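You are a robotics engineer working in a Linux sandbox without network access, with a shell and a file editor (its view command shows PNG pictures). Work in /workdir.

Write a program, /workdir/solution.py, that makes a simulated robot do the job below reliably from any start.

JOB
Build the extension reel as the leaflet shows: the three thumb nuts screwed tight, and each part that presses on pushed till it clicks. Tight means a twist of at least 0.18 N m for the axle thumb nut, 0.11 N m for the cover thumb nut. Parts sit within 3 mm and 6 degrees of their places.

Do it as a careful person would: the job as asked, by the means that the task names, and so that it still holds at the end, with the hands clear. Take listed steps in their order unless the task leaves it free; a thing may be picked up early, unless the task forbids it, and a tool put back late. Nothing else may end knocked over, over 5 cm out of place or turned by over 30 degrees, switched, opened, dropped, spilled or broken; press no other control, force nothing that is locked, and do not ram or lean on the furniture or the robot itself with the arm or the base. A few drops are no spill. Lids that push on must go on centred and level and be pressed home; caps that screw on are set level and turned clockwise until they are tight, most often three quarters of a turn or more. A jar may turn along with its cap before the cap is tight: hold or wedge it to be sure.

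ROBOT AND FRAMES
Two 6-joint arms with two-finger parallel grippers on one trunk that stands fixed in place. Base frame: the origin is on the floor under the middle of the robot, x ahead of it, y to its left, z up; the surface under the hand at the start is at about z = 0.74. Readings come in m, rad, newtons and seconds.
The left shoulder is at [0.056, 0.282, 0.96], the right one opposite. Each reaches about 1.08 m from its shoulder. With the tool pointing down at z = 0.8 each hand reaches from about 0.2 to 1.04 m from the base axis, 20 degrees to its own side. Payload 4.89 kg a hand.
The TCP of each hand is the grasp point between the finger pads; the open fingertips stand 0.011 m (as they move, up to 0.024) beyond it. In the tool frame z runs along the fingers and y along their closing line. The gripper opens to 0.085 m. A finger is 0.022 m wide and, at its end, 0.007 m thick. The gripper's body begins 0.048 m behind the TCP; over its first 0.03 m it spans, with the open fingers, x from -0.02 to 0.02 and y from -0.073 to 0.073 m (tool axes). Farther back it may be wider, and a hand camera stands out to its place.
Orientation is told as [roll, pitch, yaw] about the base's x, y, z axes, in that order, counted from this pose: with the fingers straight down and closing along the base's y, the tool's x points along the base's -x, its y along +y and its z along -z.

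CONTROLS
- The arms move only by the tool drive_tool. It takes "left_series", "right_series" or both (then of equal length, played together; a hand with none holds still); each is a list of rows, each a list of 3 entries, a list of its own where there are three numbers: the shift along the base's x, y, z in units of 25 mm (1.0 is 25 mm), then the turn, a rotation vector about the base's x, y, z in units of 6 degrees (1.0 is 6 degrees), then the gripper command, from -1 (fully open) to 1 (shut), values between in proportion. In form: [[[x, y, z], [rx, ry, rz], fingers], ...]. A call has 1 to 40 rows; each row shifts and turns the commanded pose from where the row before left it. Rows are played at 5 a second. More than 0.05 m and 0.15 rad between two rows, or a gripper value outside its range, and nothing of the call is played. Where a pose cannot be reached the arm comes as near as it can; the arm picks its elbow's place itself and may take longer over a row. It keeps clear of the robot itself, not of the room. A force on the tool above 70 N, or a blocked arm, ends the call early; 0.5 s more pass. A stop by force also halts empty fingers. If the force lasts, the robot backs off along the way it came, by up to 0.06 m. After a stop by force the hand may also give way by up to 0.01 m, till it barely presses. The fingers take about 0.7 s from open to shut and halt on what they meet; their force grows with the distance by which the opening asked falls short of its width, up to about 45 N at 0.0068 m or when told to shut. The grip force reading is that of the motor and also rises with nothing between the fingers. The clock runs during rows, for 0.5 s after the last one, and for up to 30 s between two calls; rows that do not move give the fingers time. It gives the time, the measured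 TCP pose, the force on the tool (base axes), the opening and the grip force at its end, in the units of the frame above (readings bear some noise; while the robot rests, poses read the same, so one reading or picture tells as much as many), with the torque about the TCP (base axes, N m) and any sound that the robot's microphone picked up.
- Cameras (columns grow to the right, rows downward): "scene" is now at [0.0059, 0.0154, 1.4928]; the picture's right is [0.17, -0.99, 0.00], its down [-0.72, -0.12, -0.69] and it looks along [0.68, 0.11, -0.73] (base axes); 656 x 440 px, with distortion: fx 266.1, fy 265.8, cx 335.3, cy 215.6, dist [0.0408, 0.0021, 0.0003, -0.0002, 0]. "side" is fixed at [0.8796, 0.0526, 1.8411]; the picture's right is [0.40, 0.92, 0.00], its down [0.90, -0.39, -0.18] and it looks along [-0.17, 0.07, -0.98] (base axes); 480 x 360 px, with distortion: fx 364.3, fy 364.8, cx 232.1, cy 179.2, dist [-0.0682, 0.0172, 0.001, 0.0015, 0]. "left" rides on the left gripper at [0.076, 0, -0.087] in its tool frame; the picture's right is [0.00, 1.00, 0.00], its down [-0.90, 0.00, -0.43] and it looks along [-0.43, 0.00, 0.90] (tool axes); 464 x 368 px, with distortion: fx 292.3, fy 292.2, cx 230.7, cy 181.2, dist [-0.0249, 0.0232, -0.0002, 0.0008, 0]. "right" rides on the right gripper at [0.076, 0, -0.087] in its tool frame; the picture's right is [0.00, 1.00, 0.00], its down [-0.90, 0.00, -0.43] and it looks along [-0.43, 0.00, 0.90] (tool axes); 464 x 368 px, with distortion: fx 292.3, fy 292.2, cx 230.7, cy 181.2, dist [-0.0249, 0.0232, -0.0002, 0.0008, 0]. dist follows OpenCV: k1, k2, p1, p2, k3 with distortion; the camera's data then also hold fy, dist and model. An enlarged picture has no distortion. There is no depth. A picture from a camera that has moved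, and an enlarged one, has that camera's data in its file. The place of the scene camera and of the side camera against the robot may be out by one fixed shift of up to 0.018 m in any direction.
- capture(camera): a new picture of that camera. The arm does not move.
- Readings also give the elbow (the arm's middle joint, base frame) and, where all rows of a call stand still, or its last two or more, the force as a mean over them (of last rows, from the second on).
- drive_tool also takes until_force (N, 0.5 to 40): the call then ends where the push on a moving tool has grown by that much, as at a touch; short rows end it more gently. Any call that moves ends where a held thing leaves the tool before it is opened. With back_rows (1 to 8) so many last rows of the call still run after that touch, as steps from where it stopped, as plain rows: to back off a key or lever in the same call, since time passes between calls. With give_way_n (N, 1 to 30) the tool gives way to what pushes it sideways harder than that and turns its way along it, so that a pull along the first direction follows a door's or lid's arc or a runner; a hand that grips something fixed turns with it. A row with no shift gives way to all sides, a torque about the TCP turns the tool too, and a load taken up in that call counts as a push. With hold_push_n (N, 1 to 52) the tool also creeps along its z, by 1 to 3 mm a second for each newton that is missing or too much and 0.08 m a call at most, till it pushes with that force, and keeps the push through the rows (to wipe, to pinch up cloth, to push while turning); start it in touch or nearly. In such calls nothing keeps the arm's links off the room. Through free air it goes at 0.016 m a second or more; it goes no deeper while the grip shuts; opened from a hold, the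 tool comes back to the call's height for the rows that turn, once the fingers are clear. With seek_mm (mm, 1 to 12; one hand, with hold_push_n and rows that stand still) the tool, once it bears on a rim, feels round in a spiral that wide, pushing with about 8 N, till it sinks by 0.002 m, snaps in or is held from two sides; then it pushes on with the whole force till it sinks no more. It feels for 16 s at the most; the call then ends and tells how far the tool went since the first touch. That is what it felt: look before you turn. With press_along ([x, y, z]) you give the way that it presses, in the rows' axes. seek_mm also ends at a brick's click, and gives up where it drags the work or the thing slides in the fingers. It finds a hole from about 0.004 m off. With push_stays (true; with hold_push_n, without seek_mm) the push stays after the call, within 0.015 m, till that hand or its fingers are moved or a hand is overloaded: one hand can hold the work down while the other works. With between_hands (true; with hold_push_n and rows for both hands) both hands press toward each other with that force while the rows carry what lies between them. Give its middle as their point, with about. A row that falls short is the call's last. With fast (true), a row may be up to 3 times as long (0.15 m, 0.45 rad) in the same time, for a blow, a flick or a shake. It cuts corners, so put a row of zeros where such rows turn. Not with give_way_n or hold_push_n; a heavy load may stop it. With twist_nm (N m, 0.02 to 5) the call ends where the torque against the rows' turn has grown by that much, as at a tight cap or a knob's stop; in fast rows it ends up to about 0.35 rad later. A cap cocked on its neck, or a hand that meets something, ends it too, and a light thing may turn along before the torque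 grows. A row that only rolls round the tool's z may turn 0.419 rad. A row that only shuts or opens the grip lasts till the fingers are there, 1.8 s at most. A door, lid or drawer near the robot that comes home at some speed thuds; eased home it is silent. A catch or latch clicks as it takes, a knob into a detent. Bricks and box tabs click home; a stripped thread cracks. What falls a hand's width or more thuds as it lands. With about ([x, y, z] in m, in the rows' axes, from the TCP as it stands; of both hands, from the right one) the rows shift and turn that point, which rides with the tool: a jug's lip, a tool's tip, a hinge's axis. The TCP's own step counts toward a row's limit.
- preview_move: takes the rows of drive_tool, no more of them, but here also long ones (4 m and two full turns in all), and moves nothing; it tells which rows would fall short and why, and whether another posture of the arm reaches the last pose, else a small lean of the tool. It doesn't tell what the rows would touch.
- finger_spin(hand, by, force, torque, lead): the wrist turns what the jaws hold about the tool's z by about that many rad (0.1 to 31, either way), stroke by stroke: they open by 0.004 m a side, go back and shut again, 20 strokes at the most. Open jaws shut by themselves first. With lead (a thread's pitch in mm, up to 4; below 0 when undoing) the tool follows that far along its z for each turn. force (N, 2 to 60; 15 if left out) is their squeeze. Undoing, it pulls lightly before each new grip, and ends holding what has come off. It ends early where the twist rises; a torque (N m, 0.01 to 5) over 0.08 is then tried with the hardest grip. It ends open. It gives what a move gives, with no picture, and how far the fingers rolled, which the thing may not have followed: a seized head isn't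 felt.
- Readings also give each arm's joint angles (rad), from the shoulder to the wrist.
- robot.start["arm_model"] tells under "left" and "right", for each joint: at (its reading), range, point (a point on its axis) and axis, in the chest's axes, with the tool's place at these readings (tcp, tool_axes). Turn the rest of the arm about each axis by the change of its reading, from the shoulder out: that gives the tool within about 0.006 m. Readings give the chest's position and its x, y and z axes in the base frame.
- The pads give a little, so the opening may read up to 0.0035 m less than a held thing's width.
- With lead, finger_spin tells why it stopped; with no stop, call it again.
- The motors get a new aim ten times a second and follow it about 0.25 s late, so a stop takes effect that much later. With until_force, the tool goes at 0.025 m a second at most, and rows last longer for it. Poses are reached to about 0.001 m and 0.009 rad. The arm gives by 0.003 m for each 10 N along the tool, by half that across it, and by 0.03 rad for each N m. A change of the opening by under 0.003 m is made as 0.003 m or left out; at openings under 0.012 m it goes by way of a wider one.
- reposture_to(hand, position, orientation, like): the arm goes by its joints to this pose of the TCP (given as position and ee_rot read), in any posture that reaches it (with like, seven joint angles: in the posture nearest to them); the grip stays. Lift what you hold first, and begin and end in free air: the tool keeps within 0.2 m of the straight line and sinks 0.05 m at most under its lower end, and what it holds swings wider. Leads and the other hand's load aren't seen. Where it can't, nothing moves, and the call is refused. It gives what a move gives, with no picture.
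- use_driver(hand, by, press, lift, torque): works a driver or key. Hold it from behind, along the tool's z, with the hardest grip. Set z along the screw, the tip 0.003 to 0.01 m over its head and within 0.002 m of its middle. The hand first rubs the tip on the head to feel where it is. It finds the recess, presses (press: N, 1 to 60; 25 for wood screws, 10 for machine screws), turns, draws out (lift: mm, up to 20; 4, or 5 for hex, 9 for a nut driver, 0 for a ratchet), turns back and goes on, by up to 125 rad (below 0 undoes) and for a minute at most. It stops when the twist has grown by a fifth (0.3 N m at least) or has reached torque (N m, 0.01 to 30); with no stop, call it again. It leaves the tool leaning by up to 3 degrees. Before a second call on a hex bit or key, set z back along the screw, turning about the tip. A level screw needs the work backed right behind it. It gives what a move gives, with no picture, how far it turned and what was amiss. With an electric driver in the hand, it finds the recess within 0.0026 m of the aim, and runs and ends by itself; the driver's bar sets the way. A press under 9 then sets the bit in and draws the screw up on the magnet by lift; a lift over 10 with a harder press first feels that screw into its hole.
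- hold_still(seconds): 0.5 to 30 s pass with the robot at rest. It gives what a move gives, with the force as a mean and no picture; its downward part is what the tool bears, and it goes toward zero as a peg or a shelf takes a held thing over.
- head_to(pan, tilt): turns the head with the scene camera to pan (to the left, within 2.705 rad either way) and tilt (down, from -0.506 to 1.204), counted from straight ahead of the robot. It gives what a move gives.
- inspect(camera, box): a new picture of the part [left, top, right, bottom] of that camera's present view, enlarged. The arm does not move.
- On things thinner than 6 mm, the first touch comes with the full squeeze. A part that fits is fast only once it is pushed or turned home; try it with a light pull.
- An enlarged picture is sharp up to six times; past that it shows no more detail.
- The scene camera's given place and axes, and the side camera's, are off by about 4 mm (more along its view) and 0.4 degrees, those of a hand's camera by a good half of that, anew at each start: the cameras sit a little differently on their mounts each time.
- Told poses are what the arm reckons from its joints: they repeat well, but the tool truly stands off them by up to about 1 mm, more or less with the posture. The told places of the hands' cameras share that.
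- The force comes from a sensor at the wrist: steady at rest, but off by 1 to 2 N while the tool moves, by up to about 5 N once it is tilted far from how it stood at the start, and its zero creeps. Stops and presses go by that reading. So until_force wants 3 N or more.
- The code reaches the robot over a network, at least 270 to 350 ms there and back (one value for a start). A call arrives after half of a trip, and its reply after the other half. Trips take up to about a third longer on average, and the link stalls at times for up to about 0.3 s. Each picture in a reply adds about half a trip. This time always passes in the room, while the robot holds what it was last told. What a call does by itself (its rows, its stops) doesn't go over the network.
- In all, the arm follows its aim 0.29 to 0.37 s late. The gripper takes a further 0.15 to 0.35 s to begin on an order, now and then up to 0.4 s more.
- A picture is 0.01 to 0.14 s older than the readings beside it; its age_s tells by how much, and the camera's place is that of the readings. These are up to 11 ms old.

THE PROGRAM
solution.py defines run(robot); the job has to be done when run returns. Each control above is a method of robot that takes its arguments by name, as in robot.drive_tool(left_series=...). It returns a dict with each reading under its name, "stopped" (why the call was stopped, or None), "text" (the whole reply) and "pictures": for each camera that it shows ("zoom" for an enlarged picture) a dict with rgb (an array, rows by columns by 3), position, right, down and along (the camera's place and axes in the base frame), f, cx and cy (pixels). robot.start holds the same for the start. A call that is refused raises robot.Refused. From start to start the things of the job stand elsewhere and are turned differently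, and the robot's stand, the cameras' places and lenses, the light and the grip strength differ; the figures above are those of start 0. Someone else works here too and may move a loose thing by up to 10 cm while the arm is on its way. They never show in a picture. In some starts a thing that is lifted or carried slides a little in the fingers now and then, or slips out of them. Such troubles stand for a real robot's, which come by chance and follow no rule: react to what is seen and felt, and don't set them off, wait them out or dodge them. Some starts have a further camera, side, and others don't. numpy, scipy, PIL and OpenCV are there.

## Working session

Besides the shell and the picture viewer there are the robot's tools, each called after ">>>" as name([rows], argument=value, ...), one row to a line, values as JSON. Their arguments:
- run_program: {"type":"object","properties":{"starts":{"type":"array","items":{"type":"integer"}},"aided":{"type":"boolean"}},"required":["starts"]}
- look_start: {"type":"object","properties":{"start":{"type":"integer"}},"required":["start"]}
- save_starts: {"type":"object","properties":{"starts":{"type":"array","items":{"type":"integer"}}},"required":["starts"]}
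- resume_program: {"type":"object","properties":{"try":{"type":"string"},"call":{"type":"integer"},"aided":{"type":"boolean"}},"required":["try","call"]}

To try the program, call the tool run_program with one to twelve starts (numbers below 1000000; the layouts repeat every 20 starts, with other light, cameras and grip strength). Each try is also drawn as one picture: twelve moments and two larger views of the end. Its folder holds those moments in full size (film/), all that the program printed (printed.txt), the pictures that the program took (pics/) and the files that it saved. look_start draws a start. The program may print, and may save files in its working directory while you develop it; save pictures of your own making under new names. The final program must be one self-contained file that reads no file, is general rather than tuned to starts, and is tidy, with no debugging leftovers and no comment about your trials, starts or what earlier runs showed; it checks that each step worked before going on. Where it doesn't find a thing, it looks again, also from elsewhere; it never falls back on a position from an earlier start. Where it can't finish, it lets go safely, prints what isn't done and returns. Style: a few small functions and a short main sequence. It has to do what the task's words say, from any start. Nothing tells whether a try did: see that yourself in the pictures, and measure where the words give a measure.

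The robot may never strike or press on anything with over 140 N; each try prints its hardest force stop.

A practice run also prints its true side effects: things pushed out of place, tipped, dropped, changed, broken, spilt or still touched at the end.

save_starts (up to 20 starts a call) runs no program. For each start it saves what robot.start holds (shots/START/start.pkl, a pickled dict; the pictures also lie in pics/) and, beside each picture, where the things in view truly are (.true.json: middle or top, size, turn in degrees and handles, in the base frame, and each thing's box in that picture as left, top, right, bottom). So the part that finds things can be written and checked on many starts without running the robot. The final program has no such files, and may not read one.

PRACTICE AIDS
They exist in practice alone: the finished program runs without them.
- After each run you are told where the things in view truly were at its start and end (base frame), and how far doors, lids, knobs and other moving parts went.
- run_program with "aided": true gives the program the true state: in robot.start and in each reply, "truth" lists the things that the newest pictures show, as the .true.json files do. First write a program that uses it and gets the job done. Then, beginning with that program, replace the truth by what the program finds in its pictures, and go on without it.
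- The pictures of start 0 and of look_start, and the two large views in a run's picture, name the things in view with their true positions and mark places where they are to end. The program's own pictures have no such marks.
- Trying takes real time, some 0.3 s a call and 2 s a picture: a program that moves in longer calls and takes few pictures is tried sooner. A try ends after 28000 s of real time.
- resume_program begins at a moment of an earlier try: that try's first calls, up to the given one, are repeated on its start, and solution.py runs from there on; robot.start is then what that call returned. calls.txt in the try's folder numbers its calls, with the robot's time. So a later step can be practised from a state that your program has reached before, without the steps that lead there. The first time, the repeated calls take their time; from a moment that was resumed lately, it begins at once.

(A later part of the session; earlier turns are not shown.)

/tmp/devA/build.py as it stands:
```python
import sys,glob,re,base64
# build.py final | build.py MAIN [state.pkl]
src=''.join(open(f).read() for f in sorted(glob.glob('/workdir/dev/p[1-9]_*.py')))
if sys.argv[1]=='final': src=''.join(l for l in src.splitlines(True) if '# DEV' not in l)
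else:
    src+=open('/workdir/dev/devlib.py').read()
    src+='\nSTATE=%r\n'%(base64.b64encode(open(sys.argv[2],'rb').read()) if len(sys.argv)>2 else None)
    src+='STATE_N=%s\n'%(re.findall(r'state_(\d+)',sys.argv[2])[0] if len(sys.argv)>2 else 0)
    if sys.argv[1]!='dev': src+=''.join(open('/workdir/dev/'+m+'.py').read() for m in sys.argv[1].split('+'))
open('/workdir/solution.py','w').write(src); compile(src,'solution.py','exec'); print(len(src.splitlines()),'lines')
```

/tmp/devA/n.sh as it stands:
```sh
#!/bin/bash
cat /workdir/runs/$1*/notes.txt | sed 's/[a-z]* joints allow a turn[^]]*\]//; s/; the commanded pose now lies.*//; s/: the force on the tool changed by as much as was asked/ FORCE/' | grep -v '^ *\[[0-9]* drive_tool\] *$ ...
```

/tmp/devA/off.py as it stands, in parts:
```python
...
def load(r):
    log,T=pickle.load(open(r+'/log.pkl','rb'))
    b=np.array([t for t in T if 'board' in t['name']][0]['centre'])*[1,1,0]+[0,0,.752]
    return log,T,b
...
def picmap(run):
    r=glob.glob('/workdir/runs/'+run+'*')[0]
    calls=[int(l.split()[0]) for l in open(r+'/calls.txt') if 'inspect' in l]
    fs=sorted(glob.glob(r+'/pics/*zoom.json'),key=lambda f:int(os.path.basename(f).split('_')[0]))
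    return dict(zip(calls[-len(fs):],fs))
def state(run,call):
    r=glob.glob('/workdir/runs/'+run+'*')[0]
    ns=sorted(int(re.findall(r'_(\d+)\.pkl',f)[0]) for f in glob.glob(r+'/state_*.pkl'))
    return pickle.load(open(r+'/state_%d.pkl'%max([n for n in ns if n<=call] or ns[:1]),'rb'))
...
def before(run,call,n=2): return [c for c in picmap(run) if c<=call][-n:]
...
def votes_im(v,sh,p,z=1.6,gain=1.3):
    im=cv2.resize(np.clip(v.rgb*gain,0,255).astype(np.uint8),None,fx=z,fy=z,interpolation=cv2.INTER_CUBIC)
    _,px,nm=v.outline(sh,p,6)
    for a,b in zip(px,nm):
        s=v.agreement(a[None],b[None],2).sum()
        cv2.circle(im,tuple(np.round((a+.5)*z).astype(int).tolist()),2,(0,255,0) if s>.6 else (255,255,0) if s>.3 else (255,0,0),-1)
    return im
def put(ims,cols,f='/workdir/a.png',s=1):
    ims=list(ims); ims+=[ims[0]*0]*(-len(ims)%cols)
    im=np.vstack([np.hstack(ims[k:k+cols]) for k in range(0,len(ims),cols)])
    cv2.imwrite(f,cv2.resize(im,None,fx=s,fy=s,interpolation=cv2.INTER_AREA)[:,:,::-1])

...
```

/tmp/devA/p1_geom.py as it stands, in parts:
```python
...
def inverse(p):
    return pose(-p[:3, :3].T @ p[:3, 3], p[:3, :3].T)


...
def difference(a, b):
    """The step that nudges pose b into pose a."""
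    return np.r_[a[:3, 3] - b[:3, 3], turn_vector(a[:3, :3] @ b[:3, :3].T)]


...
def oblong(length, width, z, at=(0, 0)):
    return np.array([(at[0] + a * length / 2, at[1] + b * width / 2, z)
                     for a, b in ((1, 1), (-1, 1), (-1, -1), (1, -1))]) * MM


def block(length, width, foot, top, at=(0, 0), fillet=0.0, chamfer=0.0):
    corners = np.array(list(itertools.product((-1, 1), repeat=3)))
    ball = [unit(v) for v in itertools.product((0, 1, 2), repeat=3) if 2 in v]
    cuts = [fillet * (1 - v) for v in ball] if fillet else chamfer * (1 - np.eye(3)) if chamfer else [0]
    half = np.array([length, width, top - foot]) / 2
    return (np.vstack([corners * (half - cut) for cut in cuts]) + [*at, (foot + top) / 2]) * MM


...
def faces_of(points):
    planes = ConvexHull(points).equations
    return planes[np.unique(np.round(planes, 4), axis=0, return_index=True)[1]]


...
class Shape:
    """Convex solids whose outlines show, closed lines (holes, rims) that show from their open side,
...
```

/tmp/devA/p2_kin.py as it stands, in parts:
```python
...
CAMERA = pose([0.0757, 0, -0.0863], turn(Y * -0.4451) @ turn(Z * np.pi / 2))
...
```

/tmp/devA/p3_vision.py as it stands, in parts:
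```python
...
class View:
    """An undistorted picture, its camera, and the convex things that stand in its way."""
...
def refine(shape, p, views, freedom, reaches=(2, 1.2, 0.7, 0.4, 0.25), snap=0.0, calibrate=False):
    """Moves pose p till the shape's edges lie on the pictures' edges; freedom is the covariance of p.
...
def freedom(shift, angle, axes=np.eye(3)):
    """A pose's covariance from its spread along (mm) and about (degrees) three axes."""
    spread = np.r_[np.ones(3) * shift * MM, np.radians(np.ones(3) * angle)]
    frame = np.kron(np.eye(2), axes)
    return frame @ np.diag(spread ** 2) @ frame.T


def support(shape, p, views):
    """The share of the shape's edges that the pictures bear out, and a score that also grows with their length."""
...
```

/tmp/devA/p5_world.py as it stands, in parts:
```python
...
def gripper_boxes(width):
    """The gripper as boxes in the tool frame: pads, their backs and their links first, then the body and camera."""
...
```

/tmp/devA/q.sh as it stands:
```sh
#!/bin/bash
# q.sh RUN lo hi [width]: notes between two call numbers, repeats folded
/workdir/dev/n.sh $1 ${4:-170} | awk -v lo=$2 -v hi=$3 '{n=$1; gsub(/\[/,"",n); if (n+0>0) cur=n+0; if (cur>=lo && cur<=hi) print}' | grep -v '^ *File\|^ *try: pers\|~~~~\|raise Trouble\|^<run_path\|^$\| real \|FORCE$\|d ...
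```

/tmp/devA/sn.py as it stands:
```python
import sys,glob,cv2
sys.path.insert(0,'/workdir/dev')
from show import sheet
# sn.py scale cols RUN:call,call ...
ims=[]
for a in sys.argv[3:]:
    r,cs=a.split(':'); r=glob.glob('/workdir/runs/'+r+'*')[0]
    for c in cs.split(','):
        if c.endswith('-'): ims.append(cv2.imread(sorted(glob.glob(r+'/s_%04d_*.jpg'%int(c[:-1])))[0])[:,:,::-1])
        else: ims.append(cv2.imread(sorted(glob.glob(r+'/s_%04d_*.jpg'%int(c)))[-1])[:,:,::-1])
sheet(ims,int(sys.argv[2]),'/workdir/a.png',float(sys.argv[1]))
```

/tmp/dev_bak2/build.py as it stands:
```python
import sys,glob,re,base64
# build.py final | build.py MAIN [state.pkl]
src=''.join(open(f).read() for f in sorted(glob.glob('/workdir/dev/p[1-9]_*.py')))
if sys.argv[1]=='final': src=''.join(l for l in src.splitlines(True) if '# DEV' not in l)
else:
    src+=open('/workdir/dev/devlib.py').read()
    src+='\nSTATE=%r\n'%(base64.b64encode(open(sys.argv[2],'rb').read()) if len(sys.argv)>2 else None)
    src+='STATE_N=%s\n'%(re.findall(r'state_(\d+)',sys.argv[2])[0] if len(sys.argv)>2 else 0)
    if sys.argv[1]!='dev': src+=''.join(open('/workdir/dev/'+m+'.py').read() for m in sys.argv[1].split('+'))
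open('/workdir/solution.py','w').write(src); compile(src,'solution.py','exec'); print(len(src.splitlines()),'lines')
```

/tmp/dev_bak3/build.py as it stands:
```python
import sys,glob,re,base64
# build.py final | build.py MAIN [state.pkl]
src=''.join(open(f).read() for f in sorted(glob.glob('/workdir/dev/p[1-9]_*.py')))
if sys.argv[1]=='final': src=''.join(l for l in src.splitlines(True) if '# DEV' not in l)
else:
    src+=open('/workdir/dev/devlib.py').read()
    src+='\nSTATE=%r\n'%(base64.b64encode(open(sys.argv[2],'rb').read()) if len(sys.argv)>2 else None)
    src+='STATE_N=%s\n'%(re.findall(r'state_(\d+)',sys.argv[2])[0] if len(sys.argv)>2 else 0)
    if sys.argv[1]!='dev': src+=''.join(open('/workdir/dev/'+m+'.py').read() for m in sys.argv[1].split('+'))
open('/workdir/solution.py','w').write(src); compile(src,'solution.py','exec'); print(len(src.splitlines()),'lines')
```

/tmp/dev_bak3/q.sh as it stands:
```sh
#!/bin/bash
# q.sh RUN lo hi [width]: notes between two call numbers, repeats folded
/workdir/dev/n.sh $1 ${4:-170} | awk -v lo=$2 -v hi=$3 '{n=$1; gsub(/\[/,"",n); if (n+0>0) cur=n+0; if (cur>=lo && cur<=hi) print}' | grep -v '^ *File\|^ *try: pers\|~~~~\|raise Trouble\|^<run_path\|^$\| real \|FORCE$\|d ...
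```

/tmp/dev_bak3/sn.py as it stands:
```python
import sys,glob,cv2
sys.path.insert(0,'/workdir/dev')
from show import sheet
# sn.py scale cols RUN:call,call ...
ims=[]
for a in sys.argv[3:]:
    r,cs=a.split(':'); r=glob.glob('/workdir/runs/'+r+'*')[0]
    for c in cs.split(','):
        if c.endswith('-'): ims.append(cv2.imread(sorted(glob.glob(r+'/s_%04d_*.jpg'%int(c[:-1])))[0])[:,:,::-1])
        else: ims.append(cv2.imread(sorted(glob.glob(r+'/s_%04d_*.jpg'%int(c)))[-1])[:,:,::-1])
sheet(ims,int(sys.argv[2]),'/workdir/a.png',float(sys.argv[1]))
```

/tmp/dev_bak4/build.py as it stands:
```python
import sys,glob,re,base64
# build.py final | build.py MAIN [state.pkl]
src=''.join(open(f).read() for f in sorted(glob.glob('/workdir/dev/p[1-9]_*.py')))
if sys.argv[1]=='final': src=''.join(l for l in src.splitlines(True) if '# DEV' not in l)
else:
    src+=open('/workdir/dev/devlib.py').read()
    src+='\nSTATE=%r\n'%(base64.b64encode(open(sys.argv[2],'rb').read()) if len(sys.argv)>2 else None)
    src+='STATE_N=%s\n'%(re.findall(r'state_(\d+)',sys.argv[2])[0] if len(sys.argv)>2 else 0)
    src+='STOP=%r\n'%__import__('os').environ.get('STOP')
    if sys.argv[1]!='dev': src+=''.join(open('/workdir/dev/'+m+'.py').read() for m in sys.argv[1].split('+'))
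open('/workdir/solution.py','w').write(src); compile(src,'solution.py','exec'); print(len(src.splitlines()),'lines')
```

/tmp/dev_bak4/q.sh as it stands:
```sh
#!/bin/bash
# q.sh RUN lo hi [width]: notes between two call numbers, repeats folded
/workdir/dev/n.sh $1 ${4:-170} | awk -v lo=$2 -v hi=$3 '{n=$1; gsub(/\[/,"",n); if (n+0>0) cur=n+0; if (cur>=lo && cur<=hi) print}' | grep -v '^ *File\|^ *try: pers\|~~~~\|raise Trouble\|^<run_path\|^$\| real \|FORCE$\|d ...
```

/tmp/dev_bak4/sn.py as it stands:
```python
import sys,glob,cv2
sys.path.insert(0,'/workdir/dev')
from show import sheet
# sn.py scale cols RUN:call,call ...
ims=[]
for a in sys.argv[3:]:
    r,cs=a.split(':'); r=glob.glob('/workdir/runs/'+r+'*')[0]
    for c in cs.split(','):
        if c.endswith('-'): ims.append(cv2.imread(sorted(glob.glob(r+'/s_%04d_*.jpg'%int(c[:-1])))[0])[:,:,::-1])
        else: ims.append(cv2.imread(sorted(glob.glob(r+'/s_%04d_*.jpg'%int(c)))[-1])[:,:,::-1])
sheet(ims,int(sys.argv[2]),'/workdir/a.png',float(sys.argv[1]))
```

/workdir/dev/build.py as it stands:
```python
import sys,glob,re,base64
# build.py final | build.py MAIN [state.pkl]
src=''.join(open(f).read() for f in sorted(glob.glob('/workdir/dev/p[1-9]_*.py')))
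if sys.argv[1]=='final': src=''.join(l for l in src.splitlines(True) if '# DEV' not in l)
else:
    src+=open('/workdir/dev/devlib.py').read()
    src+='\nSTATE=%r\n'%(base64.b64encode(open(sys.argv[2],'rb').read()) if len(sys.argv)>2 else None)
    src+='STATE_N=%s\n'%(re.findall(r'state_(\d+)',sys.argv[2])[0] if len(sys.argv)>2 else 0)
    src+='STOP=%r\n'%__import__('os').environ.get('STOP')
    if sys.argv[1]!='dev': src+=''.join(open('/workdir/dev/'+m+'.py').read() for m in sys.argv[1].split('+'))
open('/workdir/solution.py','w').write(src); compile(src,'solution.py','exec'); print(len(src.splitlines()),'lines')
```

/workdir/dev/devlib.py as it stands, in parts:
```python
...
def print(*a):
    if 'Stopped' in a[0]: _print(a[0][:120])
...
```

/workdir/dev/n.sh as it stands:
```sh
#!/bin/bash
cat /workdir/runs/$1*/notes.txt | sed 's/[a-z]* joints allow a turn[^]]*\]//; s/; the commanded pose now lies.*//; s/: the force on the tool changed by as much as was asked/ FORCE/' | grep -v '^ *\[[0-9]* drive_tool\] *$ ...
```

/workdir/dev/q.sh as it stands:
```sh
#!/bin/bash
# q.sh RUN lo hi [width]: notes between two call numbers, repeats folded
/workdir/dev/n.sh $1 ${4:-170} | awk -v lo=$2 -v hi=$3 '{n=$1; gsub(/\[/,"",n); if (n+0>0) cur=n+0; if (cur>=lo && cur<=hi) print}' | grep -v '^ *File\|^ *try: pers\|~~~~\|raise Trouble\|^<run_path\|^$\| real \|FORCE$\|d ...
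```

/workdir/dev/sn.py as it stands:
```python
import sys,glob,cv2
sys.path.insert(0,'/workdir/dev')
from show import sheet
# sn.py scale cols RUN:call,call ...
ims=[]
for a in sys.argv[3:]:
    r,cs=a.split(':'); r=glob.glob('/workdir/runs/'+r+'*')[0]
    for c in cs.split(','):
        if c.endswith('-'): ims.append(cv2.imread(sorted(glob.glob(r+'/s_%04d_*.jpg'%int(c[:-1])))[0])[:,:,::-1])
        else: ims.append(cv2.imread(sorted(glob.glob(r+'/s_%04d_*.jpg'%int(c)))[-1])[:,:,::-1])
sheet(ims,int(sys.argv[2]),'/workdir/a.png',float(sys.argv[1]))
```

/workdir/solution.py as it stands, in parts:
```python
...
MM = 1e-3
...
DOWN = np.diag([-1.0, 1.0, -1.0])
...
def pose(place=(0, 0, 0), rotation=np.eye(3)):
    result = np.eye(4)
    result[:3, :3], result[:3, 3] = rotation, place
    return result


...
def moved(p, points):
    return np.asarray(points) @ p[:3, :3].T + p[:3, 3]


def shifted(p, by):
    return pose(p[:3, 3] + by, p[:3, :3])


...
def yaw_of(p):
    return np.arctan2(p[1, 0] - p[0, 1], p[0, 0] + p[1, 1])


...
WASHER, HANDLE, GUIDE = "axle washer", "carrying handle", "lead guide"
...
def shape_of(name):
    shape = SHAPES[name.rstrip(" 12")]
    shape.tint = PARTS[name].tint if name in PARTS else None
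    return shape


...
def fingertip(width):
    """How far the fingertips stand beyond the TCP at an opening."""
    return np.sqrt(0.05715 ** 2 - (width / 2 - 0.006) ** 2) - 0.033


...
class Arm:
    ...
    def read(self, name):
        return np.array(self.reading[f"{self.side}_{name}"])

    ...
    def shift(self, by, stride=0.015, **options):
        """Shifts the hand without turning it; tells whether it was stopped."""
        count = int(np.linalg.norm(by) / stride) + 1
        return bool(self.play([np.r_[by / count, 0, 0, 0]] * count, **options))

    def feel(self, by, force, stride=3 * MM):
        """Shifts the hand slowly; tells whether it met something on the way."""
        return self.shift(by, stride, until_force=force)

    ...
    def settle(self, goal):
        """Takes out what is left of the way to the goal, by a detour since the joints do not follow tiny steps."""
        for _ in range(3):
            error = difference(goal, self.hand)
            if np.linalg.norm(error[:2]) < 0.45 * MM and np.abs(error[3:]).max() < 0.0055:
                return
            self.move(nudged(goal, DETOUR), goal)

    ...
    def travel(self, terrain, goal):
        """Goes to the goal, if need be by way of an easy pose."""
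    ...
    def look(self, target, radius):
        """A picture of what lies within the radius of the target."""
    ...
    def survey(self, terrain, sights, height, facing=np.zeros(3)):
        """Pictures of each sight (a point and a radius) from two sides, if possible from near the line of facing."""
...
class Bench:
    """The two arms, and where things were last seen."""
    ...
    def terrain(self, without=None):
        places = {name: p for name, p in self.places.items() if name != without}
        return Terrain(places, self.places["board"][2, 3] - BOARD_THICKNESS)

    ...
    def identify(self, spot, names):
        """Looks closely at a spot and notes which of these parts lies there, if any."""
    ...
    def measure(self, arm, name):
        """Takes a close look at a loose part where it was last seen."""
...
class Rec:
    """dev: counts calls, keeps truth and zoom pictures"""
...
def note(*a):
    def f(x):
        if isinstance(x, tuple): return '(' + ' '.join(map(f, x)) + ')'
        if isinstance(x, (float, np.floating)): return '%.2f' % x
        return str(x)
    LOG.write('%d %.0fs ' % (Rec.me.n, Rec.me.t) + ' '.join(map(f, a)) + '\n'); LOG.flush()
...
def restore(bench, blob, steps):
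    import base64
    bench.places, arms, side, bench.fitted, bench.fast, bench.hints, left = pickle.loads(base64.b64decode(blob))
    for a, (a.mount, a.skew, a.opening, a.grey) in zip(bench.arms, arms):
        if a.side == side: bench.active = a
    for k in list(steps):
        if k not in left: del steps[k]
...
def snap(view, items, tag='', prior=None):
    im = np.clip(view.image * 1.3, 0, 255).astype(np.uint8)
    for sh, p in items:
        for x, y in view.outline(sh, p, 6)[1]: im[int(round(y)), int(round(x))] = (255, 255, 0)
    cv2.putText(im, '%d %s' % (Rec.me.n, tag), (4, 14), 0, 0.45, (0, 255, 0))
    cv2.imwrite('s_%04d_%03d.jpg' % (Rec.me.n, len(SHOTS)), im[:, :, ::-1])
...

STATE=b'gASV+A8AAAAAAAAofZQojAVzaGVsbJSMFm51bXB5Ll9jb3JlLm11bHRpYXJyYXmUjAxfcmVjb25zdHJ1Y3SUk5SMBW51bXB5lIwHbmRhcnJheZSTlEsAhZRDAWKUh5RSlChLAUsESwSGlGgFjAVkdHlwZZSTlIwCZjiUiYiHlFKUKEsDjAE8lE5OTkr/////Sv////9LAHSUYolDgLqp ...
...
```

View /workdir/runs/020_start68/film.png

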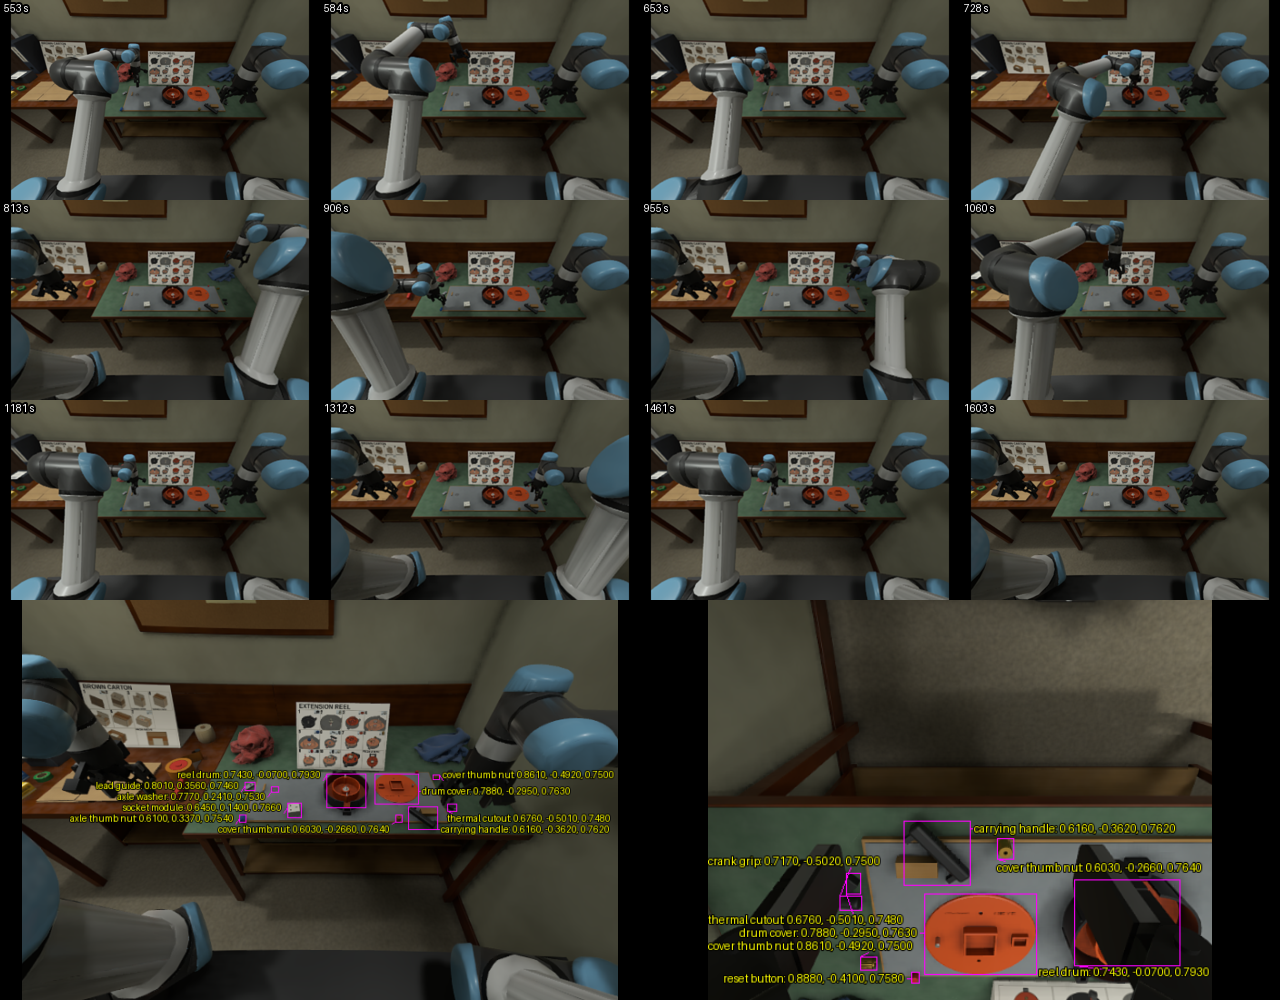

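```bash
cd /workdir/dev; export OMP_NUM_THREADS=1; python3 sn.py 1 3 020_start68:260,264,278,294,313,413; cat exp6.py
```

```text
def run(robot):
    robot = Rec(robot); bench = Bench(robot); restore(bench, STATE, {})
    arm = bench.arms[0]; bench.places[WASHER] = pose([0.776, 0.24, 0.752])
    for k, (dz, ws, lean) in enumerate(VARIANTS):
        bench.measure(arm, WASHER); p = bench.places[WASHER]
        R = turn(X * lean) @ DOWN
        hand = pose(p[:3, 3] + fingertip(0.037) * -R[:, 2], R)
        arm.opening = 0.037
        arm.travel(bench.terrain(), shifted(hand, 0.04 * Z)); arm.settle(shifted(hand, 0.04 * Z))
        arm.shift(-0.034 * Z)
        arm.feel(-0.012 * Z, 3, 1 * MM)
        note('VAR', k, dz, ws, lean, 'touch', (arm.hand[2, 3] - hand[2, 3]) * 1e3, arm.read('contact_force'), arm.width * 1e3)
        if dz: arm.shift(2 * MM * Z); arm.shift((dz - 2) * MM * Z)
        note('  at', (arm.hand[2, 3] - hand[2, 3]) * 1e3, arm.read('contact_force'))
        for w in ws:
            arm.fingers(w * MM); note('  w', w, arm.width * 1e3, arm.read('finger_force'), (arm.hand[2, 3] - hand[2, 3]) * 1e3, arm.read('contact_force'))
        snap(arm.look(p[:3, 3], 0.03), [(shape_of(WASHER), p)], 'closed')
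        arm.shift(0.012 * Z); note('  lifted', arm.width * 1e3, arm.read('finger_force'))
        snap(arm.look(p[:3, 3], 0.03), [(shape_of(WASHER), p)], 'lifted')
        arm.shift(-0.0105 * Z); arm.fingers(0.04); arm.shift(0.05 * Z)
VARIANTS = [(0, (29,), 0), (0.8, (29,), 0), (0, (33.5, 30, 26), 0), (-1.5, (29.5,), 0), (1.3, (29.5, 25), 0)]
```

View /workdir/a.png

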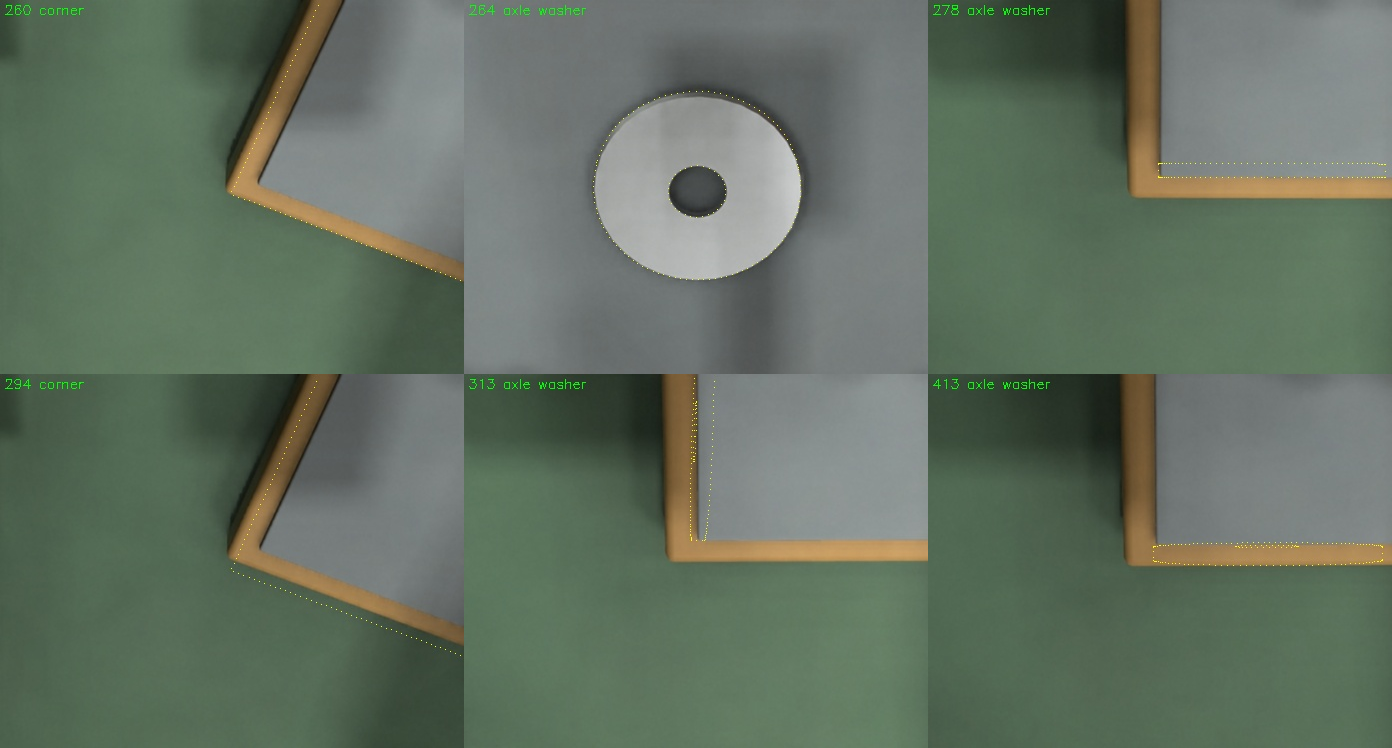

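```bash
cd /workdir/dev; export OMP_NUM_THREADS=1; cat > exp7.py <<'EOF'


def run(robot):
    robot = Rec(robot); bench = Bench(robot); restore(bench, STATE, {})
    arm = bench.arms[0]; bench.places[WASHER] = pose([0.776, 0.24, 0.752])
    def find():
        p0 = bench.places.pop(WASHER)
        for d in (0, 0.03):
            if WASHER not in bench.places: bench.identify(p0[:3, 3] + d * X, [WASHER])
        bench.measure(arm, WASHER); note('WASHER AT', bench.places[WASHER][:3, 3] * 1e3)
    find()
    for k, (kind, gap, force, sign) in enumerate(VARIANTS):
        p = bench.places[WASHER]; way = -X * sign
        back = 0 if kind == 'top' else 0.011 + np.sqrt(0.0155 ** 2 - gap ** 2 / 4) + 0.004
        hand = pose(p[:3, 3] + fingertip(gap) * Z - back * way, DOWN)
        arm.opening = gap
        arm.travel(bench.terrain(), shifted(hand, 0.04 * Z)); arm.settle(shifted(hand, 0.04 * Z))
        arm.shift(-0.033 * Z)
        arm.feel(-0.012 * Z, 3, 1 * MM)
        note('VAR', k, kind, gap * 1e3, force, 'touch', (arm.hand[:3, 3] - hand[:3, 3]) * 1e3, arm.read('contact_force'), arm.width * 1e3)
        for _ in range(2):
            if force: arm.shift(0.015 * way, 3 * MM, hold_push_n=force, press_along=[0, 0, -1])
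            else: arm.shift(0.015 * way, 3 * MM)
            note('  at', (arm.hand[:3, 3] - hand[:3, 3]) * 1e3, arm.read('contact_force'))
        goal = p[:3, 3] + 0.026 * way
        snap(arm.look(goal, 0.04), [(shape_of(WASHER), pose(goal))], 'pushed')
        arm.shift(-0.004 * way + 0.002 * Z); arm.shift(0.05 * Z)
        bench.places[WASHER] = pose(p[:3, 3] + 0.013 * way)
        find()
VARIANTS = [('rim', 0.018, 3, 1), ('rim', 0.018, 0, -1), ('rim', 0.0, 3, 1), ('top', 0, 20, -1), ('top', 0, 2, -1)]
EOF
python3 build.py exp7 ../runs/017_start68/state_180.pkl; sed -i 's/^STATE_N=180/STATE_N=233/' ../solution.py
```

```text
1927 lines
```

>>> resume_program(try="017_start68", call=233)

```text
start 68: the program ran to its end; ended at 763 s after 94 calls; force stops 0; side effects: none; picture: runs/021_start68/film.png
truly, at the start (base frame, m): bearing bush middle [0.63, 0.269, 0.765], turned -150.0 degrees; reel drum middle [0.793, 0.15, 0.781], turned -90.0 degrees; axle washer middle [0.783, 0.287, 0.761], turned -90.0 degrees; drum cover middle [0.788, -0.295, 0.763], turned -90.0 degrees; axle thumb nut middle [0.61, 0.337, 0.754], turned -169.0 degrees; lead guide middle [0.801, 0.356, 0.746], turned 48.0 degrees; cover thumb nut middle [0.603, -0.266, 0.764], turned 102.0 degrees; cover thumb nut middle [0.861, -0.492, 0.75], turned -179.0 degrees; thermal cutout middle [0.676, -0.501, 0.748], turned -47.0 degrees; reset button middle [0.888, -0.41, 0.758], turned 105.0 degrees; socket module middle [0.645, 0.14, 0.766], turned -170.0 degrees; crank grip middle [0.717, -0.502, 0.75], turned -162.0 degrees; carrying handle middle [0.616, -0.362, 0.762], turned -141.0 degrees; reel shell middle [0.753, -0.07, 0.778], turned -90.0 degrees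; reel parts board middle [0.748, -0.07, 0.755], turned -90.0 degrees
truly, at the end (base frame, m): bearing bush middle [0.743, -0.07, 0.774], turned -167.0 degrees; reel drum middle [0.743, -0.07, 0.793], turned -89.0 degrees; axle washer middle [0.746, 0.242, 0.753], turned -126.0 degrees; drum cover middle [0.788, -0.295, 0.763], turned -90.0 degrees; axle thumb nut middle [0.61, 0.337, 0.754], turned -170.0 degrees; lead guide middle [0.801, 0.356, 0.746], turned 48.0 degrees; cover thumb nut middle [0.603, -0.266, 0.764], turned 102.0 degrees; cover thumb nut middle [0.861, -0.492, 0.75], turned -179.0 degrees; thermal cutout middle [0.676, -0.501, 0.748], turned -47.0 degrees; reset button middle [0.888, -0.41, 0.758], turned 105.0 degrees; socket module middle [0.645, 0.14, 0.766], turned -170.0 degrees; crank grip middle [0.717, -0.502, 0.75], turned -162.0 degrees; carrying handle middle [0.616, -0.362, 0.762], turned -141.0 degrees; reel shell middle [0.753, -0.07, 0.778], turned -90.0 degrees; reel parts board middle [0.748, -0.07, 0.755], turned -90.0 degrees; red t-shirt middle [1.076, 0.387, 0.784], its own corners (two of the hem, then the upper outer ends) [[1.17, 0.396, 0.743], [1.066, 0.368, 0.742], [1.157, 0.516, 0.752], [1.145, 0.328, 0.741]], the middle of its top edge [0.966, 0.42, 0.745], 12% lying open
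```

```bash
cd /workdir/dev; ./q.sh 021_start68 0 500 220 | head -120
```

```text
240 564s identify axle washer [0.78 0.24 0.75] tilt 0.00 (0.90 305.13) True 1.09
244 575s measure axle washer left [ 0.14 -0.1 0.1 ] tilt 0.00 (0.93 547.71)
244 575s WASHER AT [776.09 241.62 751.93]
247 584s VAR 0 rim 18.00 3 touch [ 0.11 -0.29 0.04] [-0.3 0.5 0.7] 18.00
248 586s at [-13.59 -0.09 1.94] [2.3 1.2 5.7]
249 588s at [-29.39 -0.49 1.94] [1.5 0.9 2.4]
256 600s identify axle washer [0.76 0.24 0.75] tilt 0.00 (0.91 322.12) True 0.84
260 611s measure axle washer left [-0.01 0.05 0.52] tilt 0.00 (0.93 546.88)
260 611s WASHER AT [770.17 243.26 752.1 ]
263 620s VAR 1 rim 18.00 0 touch [-0.65 -0.39 -0.63] [0.1 0.7 0.9] 17.60
264 622s at [14.65 -0.69 1.47] [-2.6 0.5 4.9]
265 625s at [29.65 -0.19 1.47] [-3.4 0.4 5.5]
272 637s identify axle washer [0.78 0.24 0.75] tilt 0.00 (0.91 307.14) True 1.17
276 648s measure axle washer left [ 0.2 -0.23 -0.26] tilt 0.00 (0.94 591.90)
276 648s WASHER AT [773.85 242.91 751.65]
279 657s VAR 2 rim 0.00 3 touch [ 0.78 -0.03 -0.5 ] [-0.5 0.6 0.9] 0.00
280 659s at [-13.82 0.27 -0.3 ] [2.2 0.4 2.2]
281 662s at [-28.72 0.17 -0.5 ] [2.4 1.3 2.8]
288 674s identify axle washer [0.76 0.24 0.75] tilt 0.00 (0.91 313.21) True 1.23
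292 685s measure axle washer left [-0.15 -0.05 0.13] tilt 0.00 (0.93 609.64)
292 685s WASHER AT [749.32 243.36 752.09]
298 699s VAR 3 top 0.00 20 touch [ 0.77 -0.89 1.55] [-0.6 0.9 0.3] 0.00
299 701s at [14.67 -1.39 1.35] [-7.8 1.1 18.6]
300 703s at [29.77 -0.69 -0.55] [-6.5 0.8 15.3]
307 716s identify axle washer [0.76 0.24 0.75] tilt 0.00 (0.91 278.14) True 1.29
311 726s measure axle washer left [ 0.15 -0.38 -0.32] tilt 0.00 (0.93 549.56)
311 726s WASHER AT [745.93 243.14 751.7 ]
314 734s VAR 4 top 0.00 2 touch [0.09 0.1 1.63] [-0.3 0.6 0.5] 0.00
315 737s at [14.99 -0.1 1.43] [-2.2 0.2 3.9]
316 739s at [30.49 -0.1 0.23] [-0.6 0.7 0.4]
323 752s identify axle washer [0.76 0.24 0.75] tilt 0.00 (0.90 306.96) True 1.55
327 762s measure axle washer left [-0.15 0.01 -0.39] tilt 0.00 (0.93 569.76)
327 762s WASHER AT [745.73 243.34 751.89]
```

```bash
cd /workdir/dev; cat off.py | head -60; cat t16.py | head -40; cat ed.py; ls ../runs/020_start68/pics | head -30
```

```text
import pickle,sys,time,glob
sys.path.insert(0,'/workdir/dev')
from show import sheet
exec(''.join(open(f).read() for f in sorted(glob.glob('/workdir/dev/p[1-9]_*.py'))))
np.set_printoptions(precision=2,suppress=True,linewidth=200)
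RUNS=sorted(glob.glob('/workdir/runs/00[67]_start*'),key=lambda r:r[-2:])
def load(r):
    log,T=pickle.load(open(r+'/log.pkl','rb'))
    b=np.array([t for t in T if 'board' in t['name']][0]['centre'])*[1,1,0]+[0,0,.752]
    return log,T,b
def mk(l,mount=np.eye(4),width=.085):
    p=dict(l['pic']); p['rgb']=cv2.imdecode(p['png'],1); v=View(p,mount); v.rgb=p['rgb']
    if l['side']!='scene':
        v.hand=v.told@inverse(CAMERA); v.screens=[faces_of(moved(v.hand,b)) for b in gripper_boxes(width)[:6]]
    return v
def draw(v,items,im=None,z=1):
    im=(v.rgb if im is None else im).copy()
    if z!=1: im=cv2.resize(im,None,fx=z,fy=z,interpolation=cv2.INTER_CUBIC)
    for sh,p in items:
        for x,y in v.outline(sh,p,4)[1]: im[int(round((y+.5)*z-.5)),int(round((x+.5)*z-.5))]=(255,255,0) 
    return im

def note(*a): pass
def snap(*a): pass
def keep(*a): pass

import json,os,re,functools
@functools.cache
def picmap(run):
    r=glob.glob('/workdir/runs/'+run+'*')[0]
    calls=[int(l.split()[0]) for l in open(r+'/calls.txt') if 'inspect' in l]
    fs=sorted(glob.glob(r+'/pics/*zoom.json'),key=lambda f:int(os.path.basename(f).split('_')[0]))
    return dict(zip(calls[-len(fs):],fs))
def state(run,call):
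    r=glob.glob('/workdir/runs/'+run+'*')[0]
    ns=sorted(int(re.findall(r'_(\d+)\.pkl',f)[0]) for f in glob.glob(r+'/state_*.pkl'))
    return pickle.load(open(r+'/state_%d.pkl'%max([n for n in ns if n<=call] or ns[:1]),'rb'))
def pic(run,call,side=None,width=.085,grey=True):
    f=picmap(run)[call]; d=json.load(open(f)); d['rgb']=cv2.imread(f[:-4]+'png')[:,:,::-1].copy()
    v=View(d,state(run,call)[1][side=='right'][0] if side else np.eye(4)); v.rgb=d['rgb']; v.hand=v.told@inverse(CAMERA)
    v.screens=v.fingers=[faces_of(moved(v.hand,b)) for b in gripper_boxes(width)[:6]]
    if side and grey: v.grey=ref(run,side)
    return v
def before(run,call,n=2): return [c for c in picmap(run) if c<=call][-n:]
def bench_at(run,call):
    class R: start=pickle.load(open('/workdir/shots/2/start.pkl','rb'))
    b=Bench(R); b.places,arms,side,b.fitted=state(run,call)[:4]; return b

def votes_im(v,sh,p,z=1.6,gain=1.3):
    im=cv2.resize(np.clip(v.rgb*gain,0,255).astype(np.uint8),None,fx=z,fy=z,interpolation=cv2.INTER_CUBIC)
    _,px,nm=v.outline(sh,p,6)
    for a,b in zip(px,nm):
        s=v.agreement(a[None],b[None],2).sum()
        cv2.circle(im,tuple(np.round((a+.5)*z).astype(int).tolist()),2,(0,255,0) if s>.6 else (255,255,0) if s>.3 else (255,0,0),-1)
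    return im
def put(ims,cols,f='/workdir/a.png',s=1):
    ims=list(ims); ims+=[ims[0]*0]*(-len(ims)%cols)
    im=np.vstack([np.hstack(ims[k:k+cols]) for k in range(0,len(ims),cols)])
    cv2.imwrite(f,cv2.resize(im,None,fx=s,fy=s,interpolation=cv2.INTER_AREA)[:,:,::-1])

from off import *
from multiprocessing import Pool
def one(r):
    run=os.path.basename(r); S=pickle.load(open(r+'/snaps.pkl','rb')); out=[]
    for l in open(r+'/notes.txt'):
        m=re.match(r'(\d+) \d+s find_again shell',l)
        if not m: continue
        c=int(m[1]); b=bench_at(run,c); side=state(run,c)[2]
        rng=np.random.default_rng(c); ref0=state(run,480)[0]['shell']; b.places['shell']=nudged(ref0,AMP*np.r_[rng.uniform(-.08,.08,2),0,0,0,rng.uniform(-.5,.5)])
        vs=[pic(run,k,side) for k in before(run,c,2)]; sh=SHAPES['closed shell' if 'drum cover' in b.fitted else 'shell']
        t=time.time()
        try: b.find_again('shell',sh,vs,SP,np.arange(-40,41,2))
        except Trouble: out.append('X'); continue
        out.append('%.1f/%.2f'%(np.degrees(yaw_of(b.places['shell'])),support(sh,b.places['shell'],vs)[0]))
    return run[-2:]+' '+' '.join(out[:12])+' %.1fs'%(time.time()-t)
for AMP,SP in eval(sys.argv[1]):
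    print(AMP,SP)
    for l in Pool(2).imap(one,sorted(glob.glob('/workdir/runs/017*'))): print(l)
def sub(f, a, b, cnt=1):
    f='/workdir/dev/'+f; s=open(f).read(); assert a in s, (f,a); open(f,'w').write(s.replace(a,b,cnt))
def between(f, a, b, new):
    f='/workdir/dev/'+f; s=open(f).read(); i=s.index(a); j=s.index(b,i) if b else len(s); open(f,'w').write(s[:i]+new+s[j:])
G,K,V,P,T,A,L,B,W='p1_geom.py p2_kin.py p3_vision.py p4_parts.py p5_world.py p6_arm.py p7_plan.py p8_bench.py p9_work.py'.split()
276_zoom.json
276_zoom.png
277_left.json
277_left.png
278_right.json
278_right.png
279_scene.json
279_scene.png
281_zoom.json
281_zoom.png
283_zoom.json
283_zoom.png
285_zoom.json
285_zoom.png
287_zoom.json
287_zoom.png
289_zoom.json
289_zoom.png
291_zoom.json
291_zoom.png
294_zoom.json
294_zoom.png
296_zoom.json
296_zoom.png
298_zoom.json
298_zoom.png
300_zoom.json
300_zoom.png
302_zoom.json
302_zoom.png
```

```bash
cd /workdir/dev; export OMP_NUM_THREADS=1; cat > exp8.py <<'EOF'


def run(robot):
    robot = Rec(robot); bench = Bench(robot); restore(bench, STATE, {})
    arm = bench.arms[0]; bench.places[WASHER] = pose([0.776, 0.24, 0.752])
    def find():
        p0 = bench.places.pop(WASHER)
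        for d in (0, 0.04, 0.08, 0.12):
            if WASHER not in bench.places: bench.identify(p0[:3, 3] + d * X, [WASHER])
        bench.measure(arm, WASHER); note('WASHER AT', bench.places[WASHER][:3, 3] * 1e3)
    find()
    board = bench.places['board']; note('board', board[:3, 3] * 1e3, np.degrees(yaw_of(board)))
    edge = moved(board, [-0.15, 0.31, 0])
    views = arm.survey(bench.terrain(), [(edge, 0.02)], 0.06, Y * 0 + X)
    pickle.dump((board, edge, [(v.image, v.camera, v.f, v.centre) for v in views]), open('edge.pkl', 'wb'))
    for inside in (8, 5, 3, 1, -1, -3):
        hand = pose(edge + fingertip(0) * Z + (inside - 11) * MM * X, DOWN)
        arm.opening = 0
        arm.travel(bench.terrain(), shifted(hand, 0.02 * Z)); arm.settle(shifted(hand, 0.02 * Z))
        arm.shift(-0.016 * Z)
        met = arm.feel(-0.012 * Z, 3, 0.8 * MM)
        note('TOUCH', inside, met, (arm.hand[:3, 3] - hand[:3, 3]) * 1e3, arm.read('contact_force'))
        arm.shift(0.02 * Z)
    for k, (force, far, stride) in enumerate(((3, -0.13, 5 * MM), (0, 0.1, 3 * MM), (0, -0.1, 8 * MM))):
        p = bench.places[WASHER]; way = X * np.sign(far)
        hand = pose(p[:3, 3] + fingertip(0) * Z - (0.0265 + 0.004) * way, DOWN)
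        arm.opening = 0
        arm.travel(bench.terrain(), shifted(hand, 0.04 * Z)); arm.settle(shifted(hand, 0.04 * Z))
        arm.shift(-0.033 * Z)
        arm.feel(-0.012 * Z, 3, 1 * MM)
        note('VAR', k, force, far, 'touch', (arm.hand[:3, 3] - hand[:3, 3]) * 1e3, arm.read('contact_force'), arm.width * 1e3)
        for _ in range(2):
            if force: arm.shift((abs(far) + 0.004) / 2 * way, stride, hold_push_n=force, press_along=[0, 0, -1])
            else: arm.shift((abs(far) + 0.004) / 2 * way, stride)
            note('  at', (arm.hand[:3, 3] - hand[:3, 3]) * 1e3, arm.read('contact_force'))
        goal = p[:3, 3] + far * X; note('expect', (arm.hand[:3, 3] + 0.0265 * way) * 1e3)
        arm.shift(-0.004 * way + 0.002 * Z); arm.shift(0.05 * Z)
        bench.places[WASHER] = pose(goal - (0.1 * X if far > 0 else 0))
        find()
EOF
python3 build.py exp8 ../runs/017_start68/state_180.pkl; sed -i 's/^STATE_N=180/STATE_N=233/' ../solution.py
```

```text
1936 lines
```

>>> resume_program(try="017_start68", call=233)

```text
start 68: the program ran to its end; ended at 785 s after 100 calls; force stops 0; side effects: none; picture: runs/022_start68/film.png
truly, at the start (base frame, m): bearing bush middle [0.63, 0.269, 0.765], turned -150.0 degrees; reel drum middle [0.793, 0.15, 0.781], turned -90.0 degrees; axle washer middle [0.783, 0.287, 0.761], turned -90.0 degrees; drum cover middle [0.788, -0.295, 0.763], turned -90.0 degrees; axle thumb nut middle [0.61, 0.337, 0.754], turned -169.0 degrees; lead guide middle [0.801, 0.356, 0.746], turned 48.0 degrees; cover thumb nut middle [0.603, -0.266, 0.764], turned 102.0 degrees; cover thumb nut middle [0.861, -0.492, 0.75], turned -179.0 degrees; thermal cutout middle [0.676, -0.501, 0.748],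 turned -47.0 degrees; reset button middle [0.888, -0.41, 0.758], turned 105.0 degrees; socket module middle [0.645, 0.14, 0.766], turned -170.0 degrees; crank grip middle [0.717, -0.502, 0.75], turned -162.0 degrees; carrying handle middle [0.616, -0.362, 0.762], turned -141.0 degrees; reel shell middle [0.753, -0.07, 0.778], turned -90.0 degrees; reel parts board middle [0.748, -0.07, 0.755], turned -90.0 degrees
truly, at the end (base frame, m): bearing bush middle [0.743, -0.07, 0.774], turned -167.0 degrees; reel drum middle [0.743, -0.07, 0.793], turned -89.0 degrees; axle washer middle [0.647, 0.243, 0.753], turned -126.0 degrees; drum cover middle [0.788, -0.295, 0.763], turned -90.0 degrees; axle thumb nut middle [0.61, 0.337, 0.754], turned -170.0 degrees; lead guide middle [0.801, 0.356, 0.746], turned 48.0 degrees; cover thumb nut middle [0.603, -0.266, 0.764], turned 102.0 degrees; cover thumb nut middle [0.861, -0.492, 0.75], turned -179.0 degrees; thermal cutout middle [0.676, -0.501, 0.748], turned -47.0 degrees; reset button middle [0.888, -0.41, 0.758], turned 105.0 degrees; socket module middle [0.645, 0.14, 0.766], turned -170.0 degrees; crank grip middle [0.717, -0.502, 0.75], turned -162.0 degrees; carrying handle middle [0.616, -0.362, 0.762], turned -141.0 degrees; reel shell middle [0.753, -0.07, 0.778], turned -90.0 degrees; reel parts board middle [0.748, -0.07, 0.755], turned -90.0 degrees
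```

```bash
cd /workdir/dev; ./q.sh 022_start68 0 500 220 | head -120
```

```text
240 564s identify axle washer [0.78 0.24 0.75] tilt 0.00 (0.91 299.11) True 1.04
244 575s measure axle washer left [ 0.05 -0.08 0.13] tilt 0.00 (0.94 557.03)
244 575s WASHER AT [775.96 241.6 751.9 ]
244 575s board [746.53 -70.93 751.48] -0.14
252 597s TOUCH 8 True [-0.01 0.35 -0.43] [0.5 0.6 0.8]
257 606s TOUCH 5 True [ 0.19 0.15 -0.33] [-0.6 0.6 0.4]
261 612s TOUCH 3 True [ 0.49 0.25 -0.23] [0.2 0.3 0.3]
266 621s TOUCH 1 True [-0.11 0.15 -0.23] [-0.3 0.8 0.6]
272 633s TOUCH -1 False [-0.11 0.45 -9.23] [-0.2 0.8 0.4]
279 647s TOUCH -3 False [ 0.09 -0.15 -9.23] [0.2 0.4 0.6]
283 656s VAR 0 3 -0.13 touch [ 0.41 0.28 -0.42] [-0.3 1. 1.1] 0.00
284 660s at [-66.49 -0.02 -0.32] [2. 0.4 3.3]
285 664s at [-133.49 -0.02 -0.42] [1.5 0.7 3. ]
285 664s expect [646.46 241.58 775.31]
291 676s identify axle washer [0.65 0.24 0.75] tilt 0.00 (0.91 303.70) True 1.18
295 687s measure axle washer left [ 0.22 -0.13 -0.06] tilt 0.00 (0.93 578.70)
295 687s WASHER AT [646.82 243.49 751.85]
298 696s VAR 1 0 0.10 touch [ 0.11 -0.21 -0.54] [-0.2 0.2 0.3] 0.00
299 701s at [52.21 -0.61 -0.24] [-0.6 0.5 0. ]
300 705s at [104.61 -0.41 -0.24] [-0.3 0.8 -0.2]
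300 705s expect [747.43 243.08 775.44]
306 717s identify axle washer [0.65 0.24 0.75] tilt 57.15 (0.44 63.43) True -5.52
310 727s identify axle washer [0.69 0.24 0.75] tilt 56.67 (0.42 52.03) True -7.42
314 736s identify axle washer [0.73 0.24 0.75] tilt 0.00 (0.91 321.35) True 1.16
318 747s measure axle washer left [-0.1 -0.04 -0.05] tilt 0.00 (0.93 574.04)
318 747s WASHER AT [747.07 243.76 751.84]
321 756s VAR 2 0 -0.10 touch [-0.3 0.01 0.01] [-0.3 0.8 0.7] 0.00
322 759s at [-52.1 0.21 -0.09] [-0.1 0.4 0.1]
323 761s at [-103.8 0.11 -0.19] [0.5 0.4 0. ]
323 761s expect [647.27 243.87 775.49]
329 773s identify axle washer [0.65 0.24 0.75] tilt 0.00 (0.92 348.32) True 1.28
333 784s measure axle washer left [ 0.18 -0.14 0.06] tilt 0.00 (0.92 567.39)
333 784s WASHER AT [647.09 244.1 752.08]
```

```bash
cd /workdir/dev; export OMP_NUM_THREADS=1; cat > t17.py <<'EOF'
from off import *
import off
run='020_start68'
st=state('017_start68',180)
def pic2(call):
    r=glob.glob('/workdir/runs/'+run+'*')[0]
    f=picmap(run)[call]; d=json.load(open(f)); d['rgb']=cv2.imread(f[:-4]+'png')[:,:,::-1].copy()
    v=View(d,st[1][0][0]); v.rgb=d['rgb']; v.hand=v.told@inverse(CAMERA); v.screens=v.fingers=[faces_of(moved(v.hand,b)) for b in gripper_boxes(.085)[:6]]
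    return v
board=st[0]['board']; print(board[:3,3])
ims=[]
for c in (260,294):
    vs=[pic2(k) for k in before(run,c,2)]
    signs=np.array([1,1,0]) if 0 else np.sign(moved(inverse(board),vs[0].hand[:3,3]))*[1,1,0]; print(signs)
    corner=board@pose(signs*[.15,.4,0])
    for nm,sh in (('block',Shape([block(120,120,-12,-1,-60*signs)])),('mat',Shape([],[oblong(120,120,0,-64*signs)])),('both',Shape([block(120,120,-12,-1,-60*signs)],[oblong(120,120,0,-64*signs)]))):
        p=refine(sh,corner,vs,freedom((3,3,2),(.01,.01,.3)),snap=3*MM)
        print(c,nm,difference(p,corner)[:3]*1e3,support(sh,p,vs))
    ims+=[votes_im(v,sh,p,1.5) for v in vs]
put(ims,2)
EOF
python3 t17.py
```

```text
[ 0.75 -0.07  0.75]
[1. 1. 0.]Traceback (most recent call last):
  File "/workdir/dev/t17.py", line 16, in <module>
    for nm,sh in (('block',Shape([block(120,120,-12,-1,-60*signs)])),('mat',Shape([],[oblong(120,120,0,-64*signs)])),('both',Shape([block(120,120,-12,-1,-60*signs)],[oblong(120,120,0,-64*signs)]))):
                                  ~~~~~^^^^^^^^^^^^^^^^^^^^^^^^^^
  File "<string>", line 106, in block
ValueError: operands could not be broadcast together with shapes (8,3) (4,) 
```

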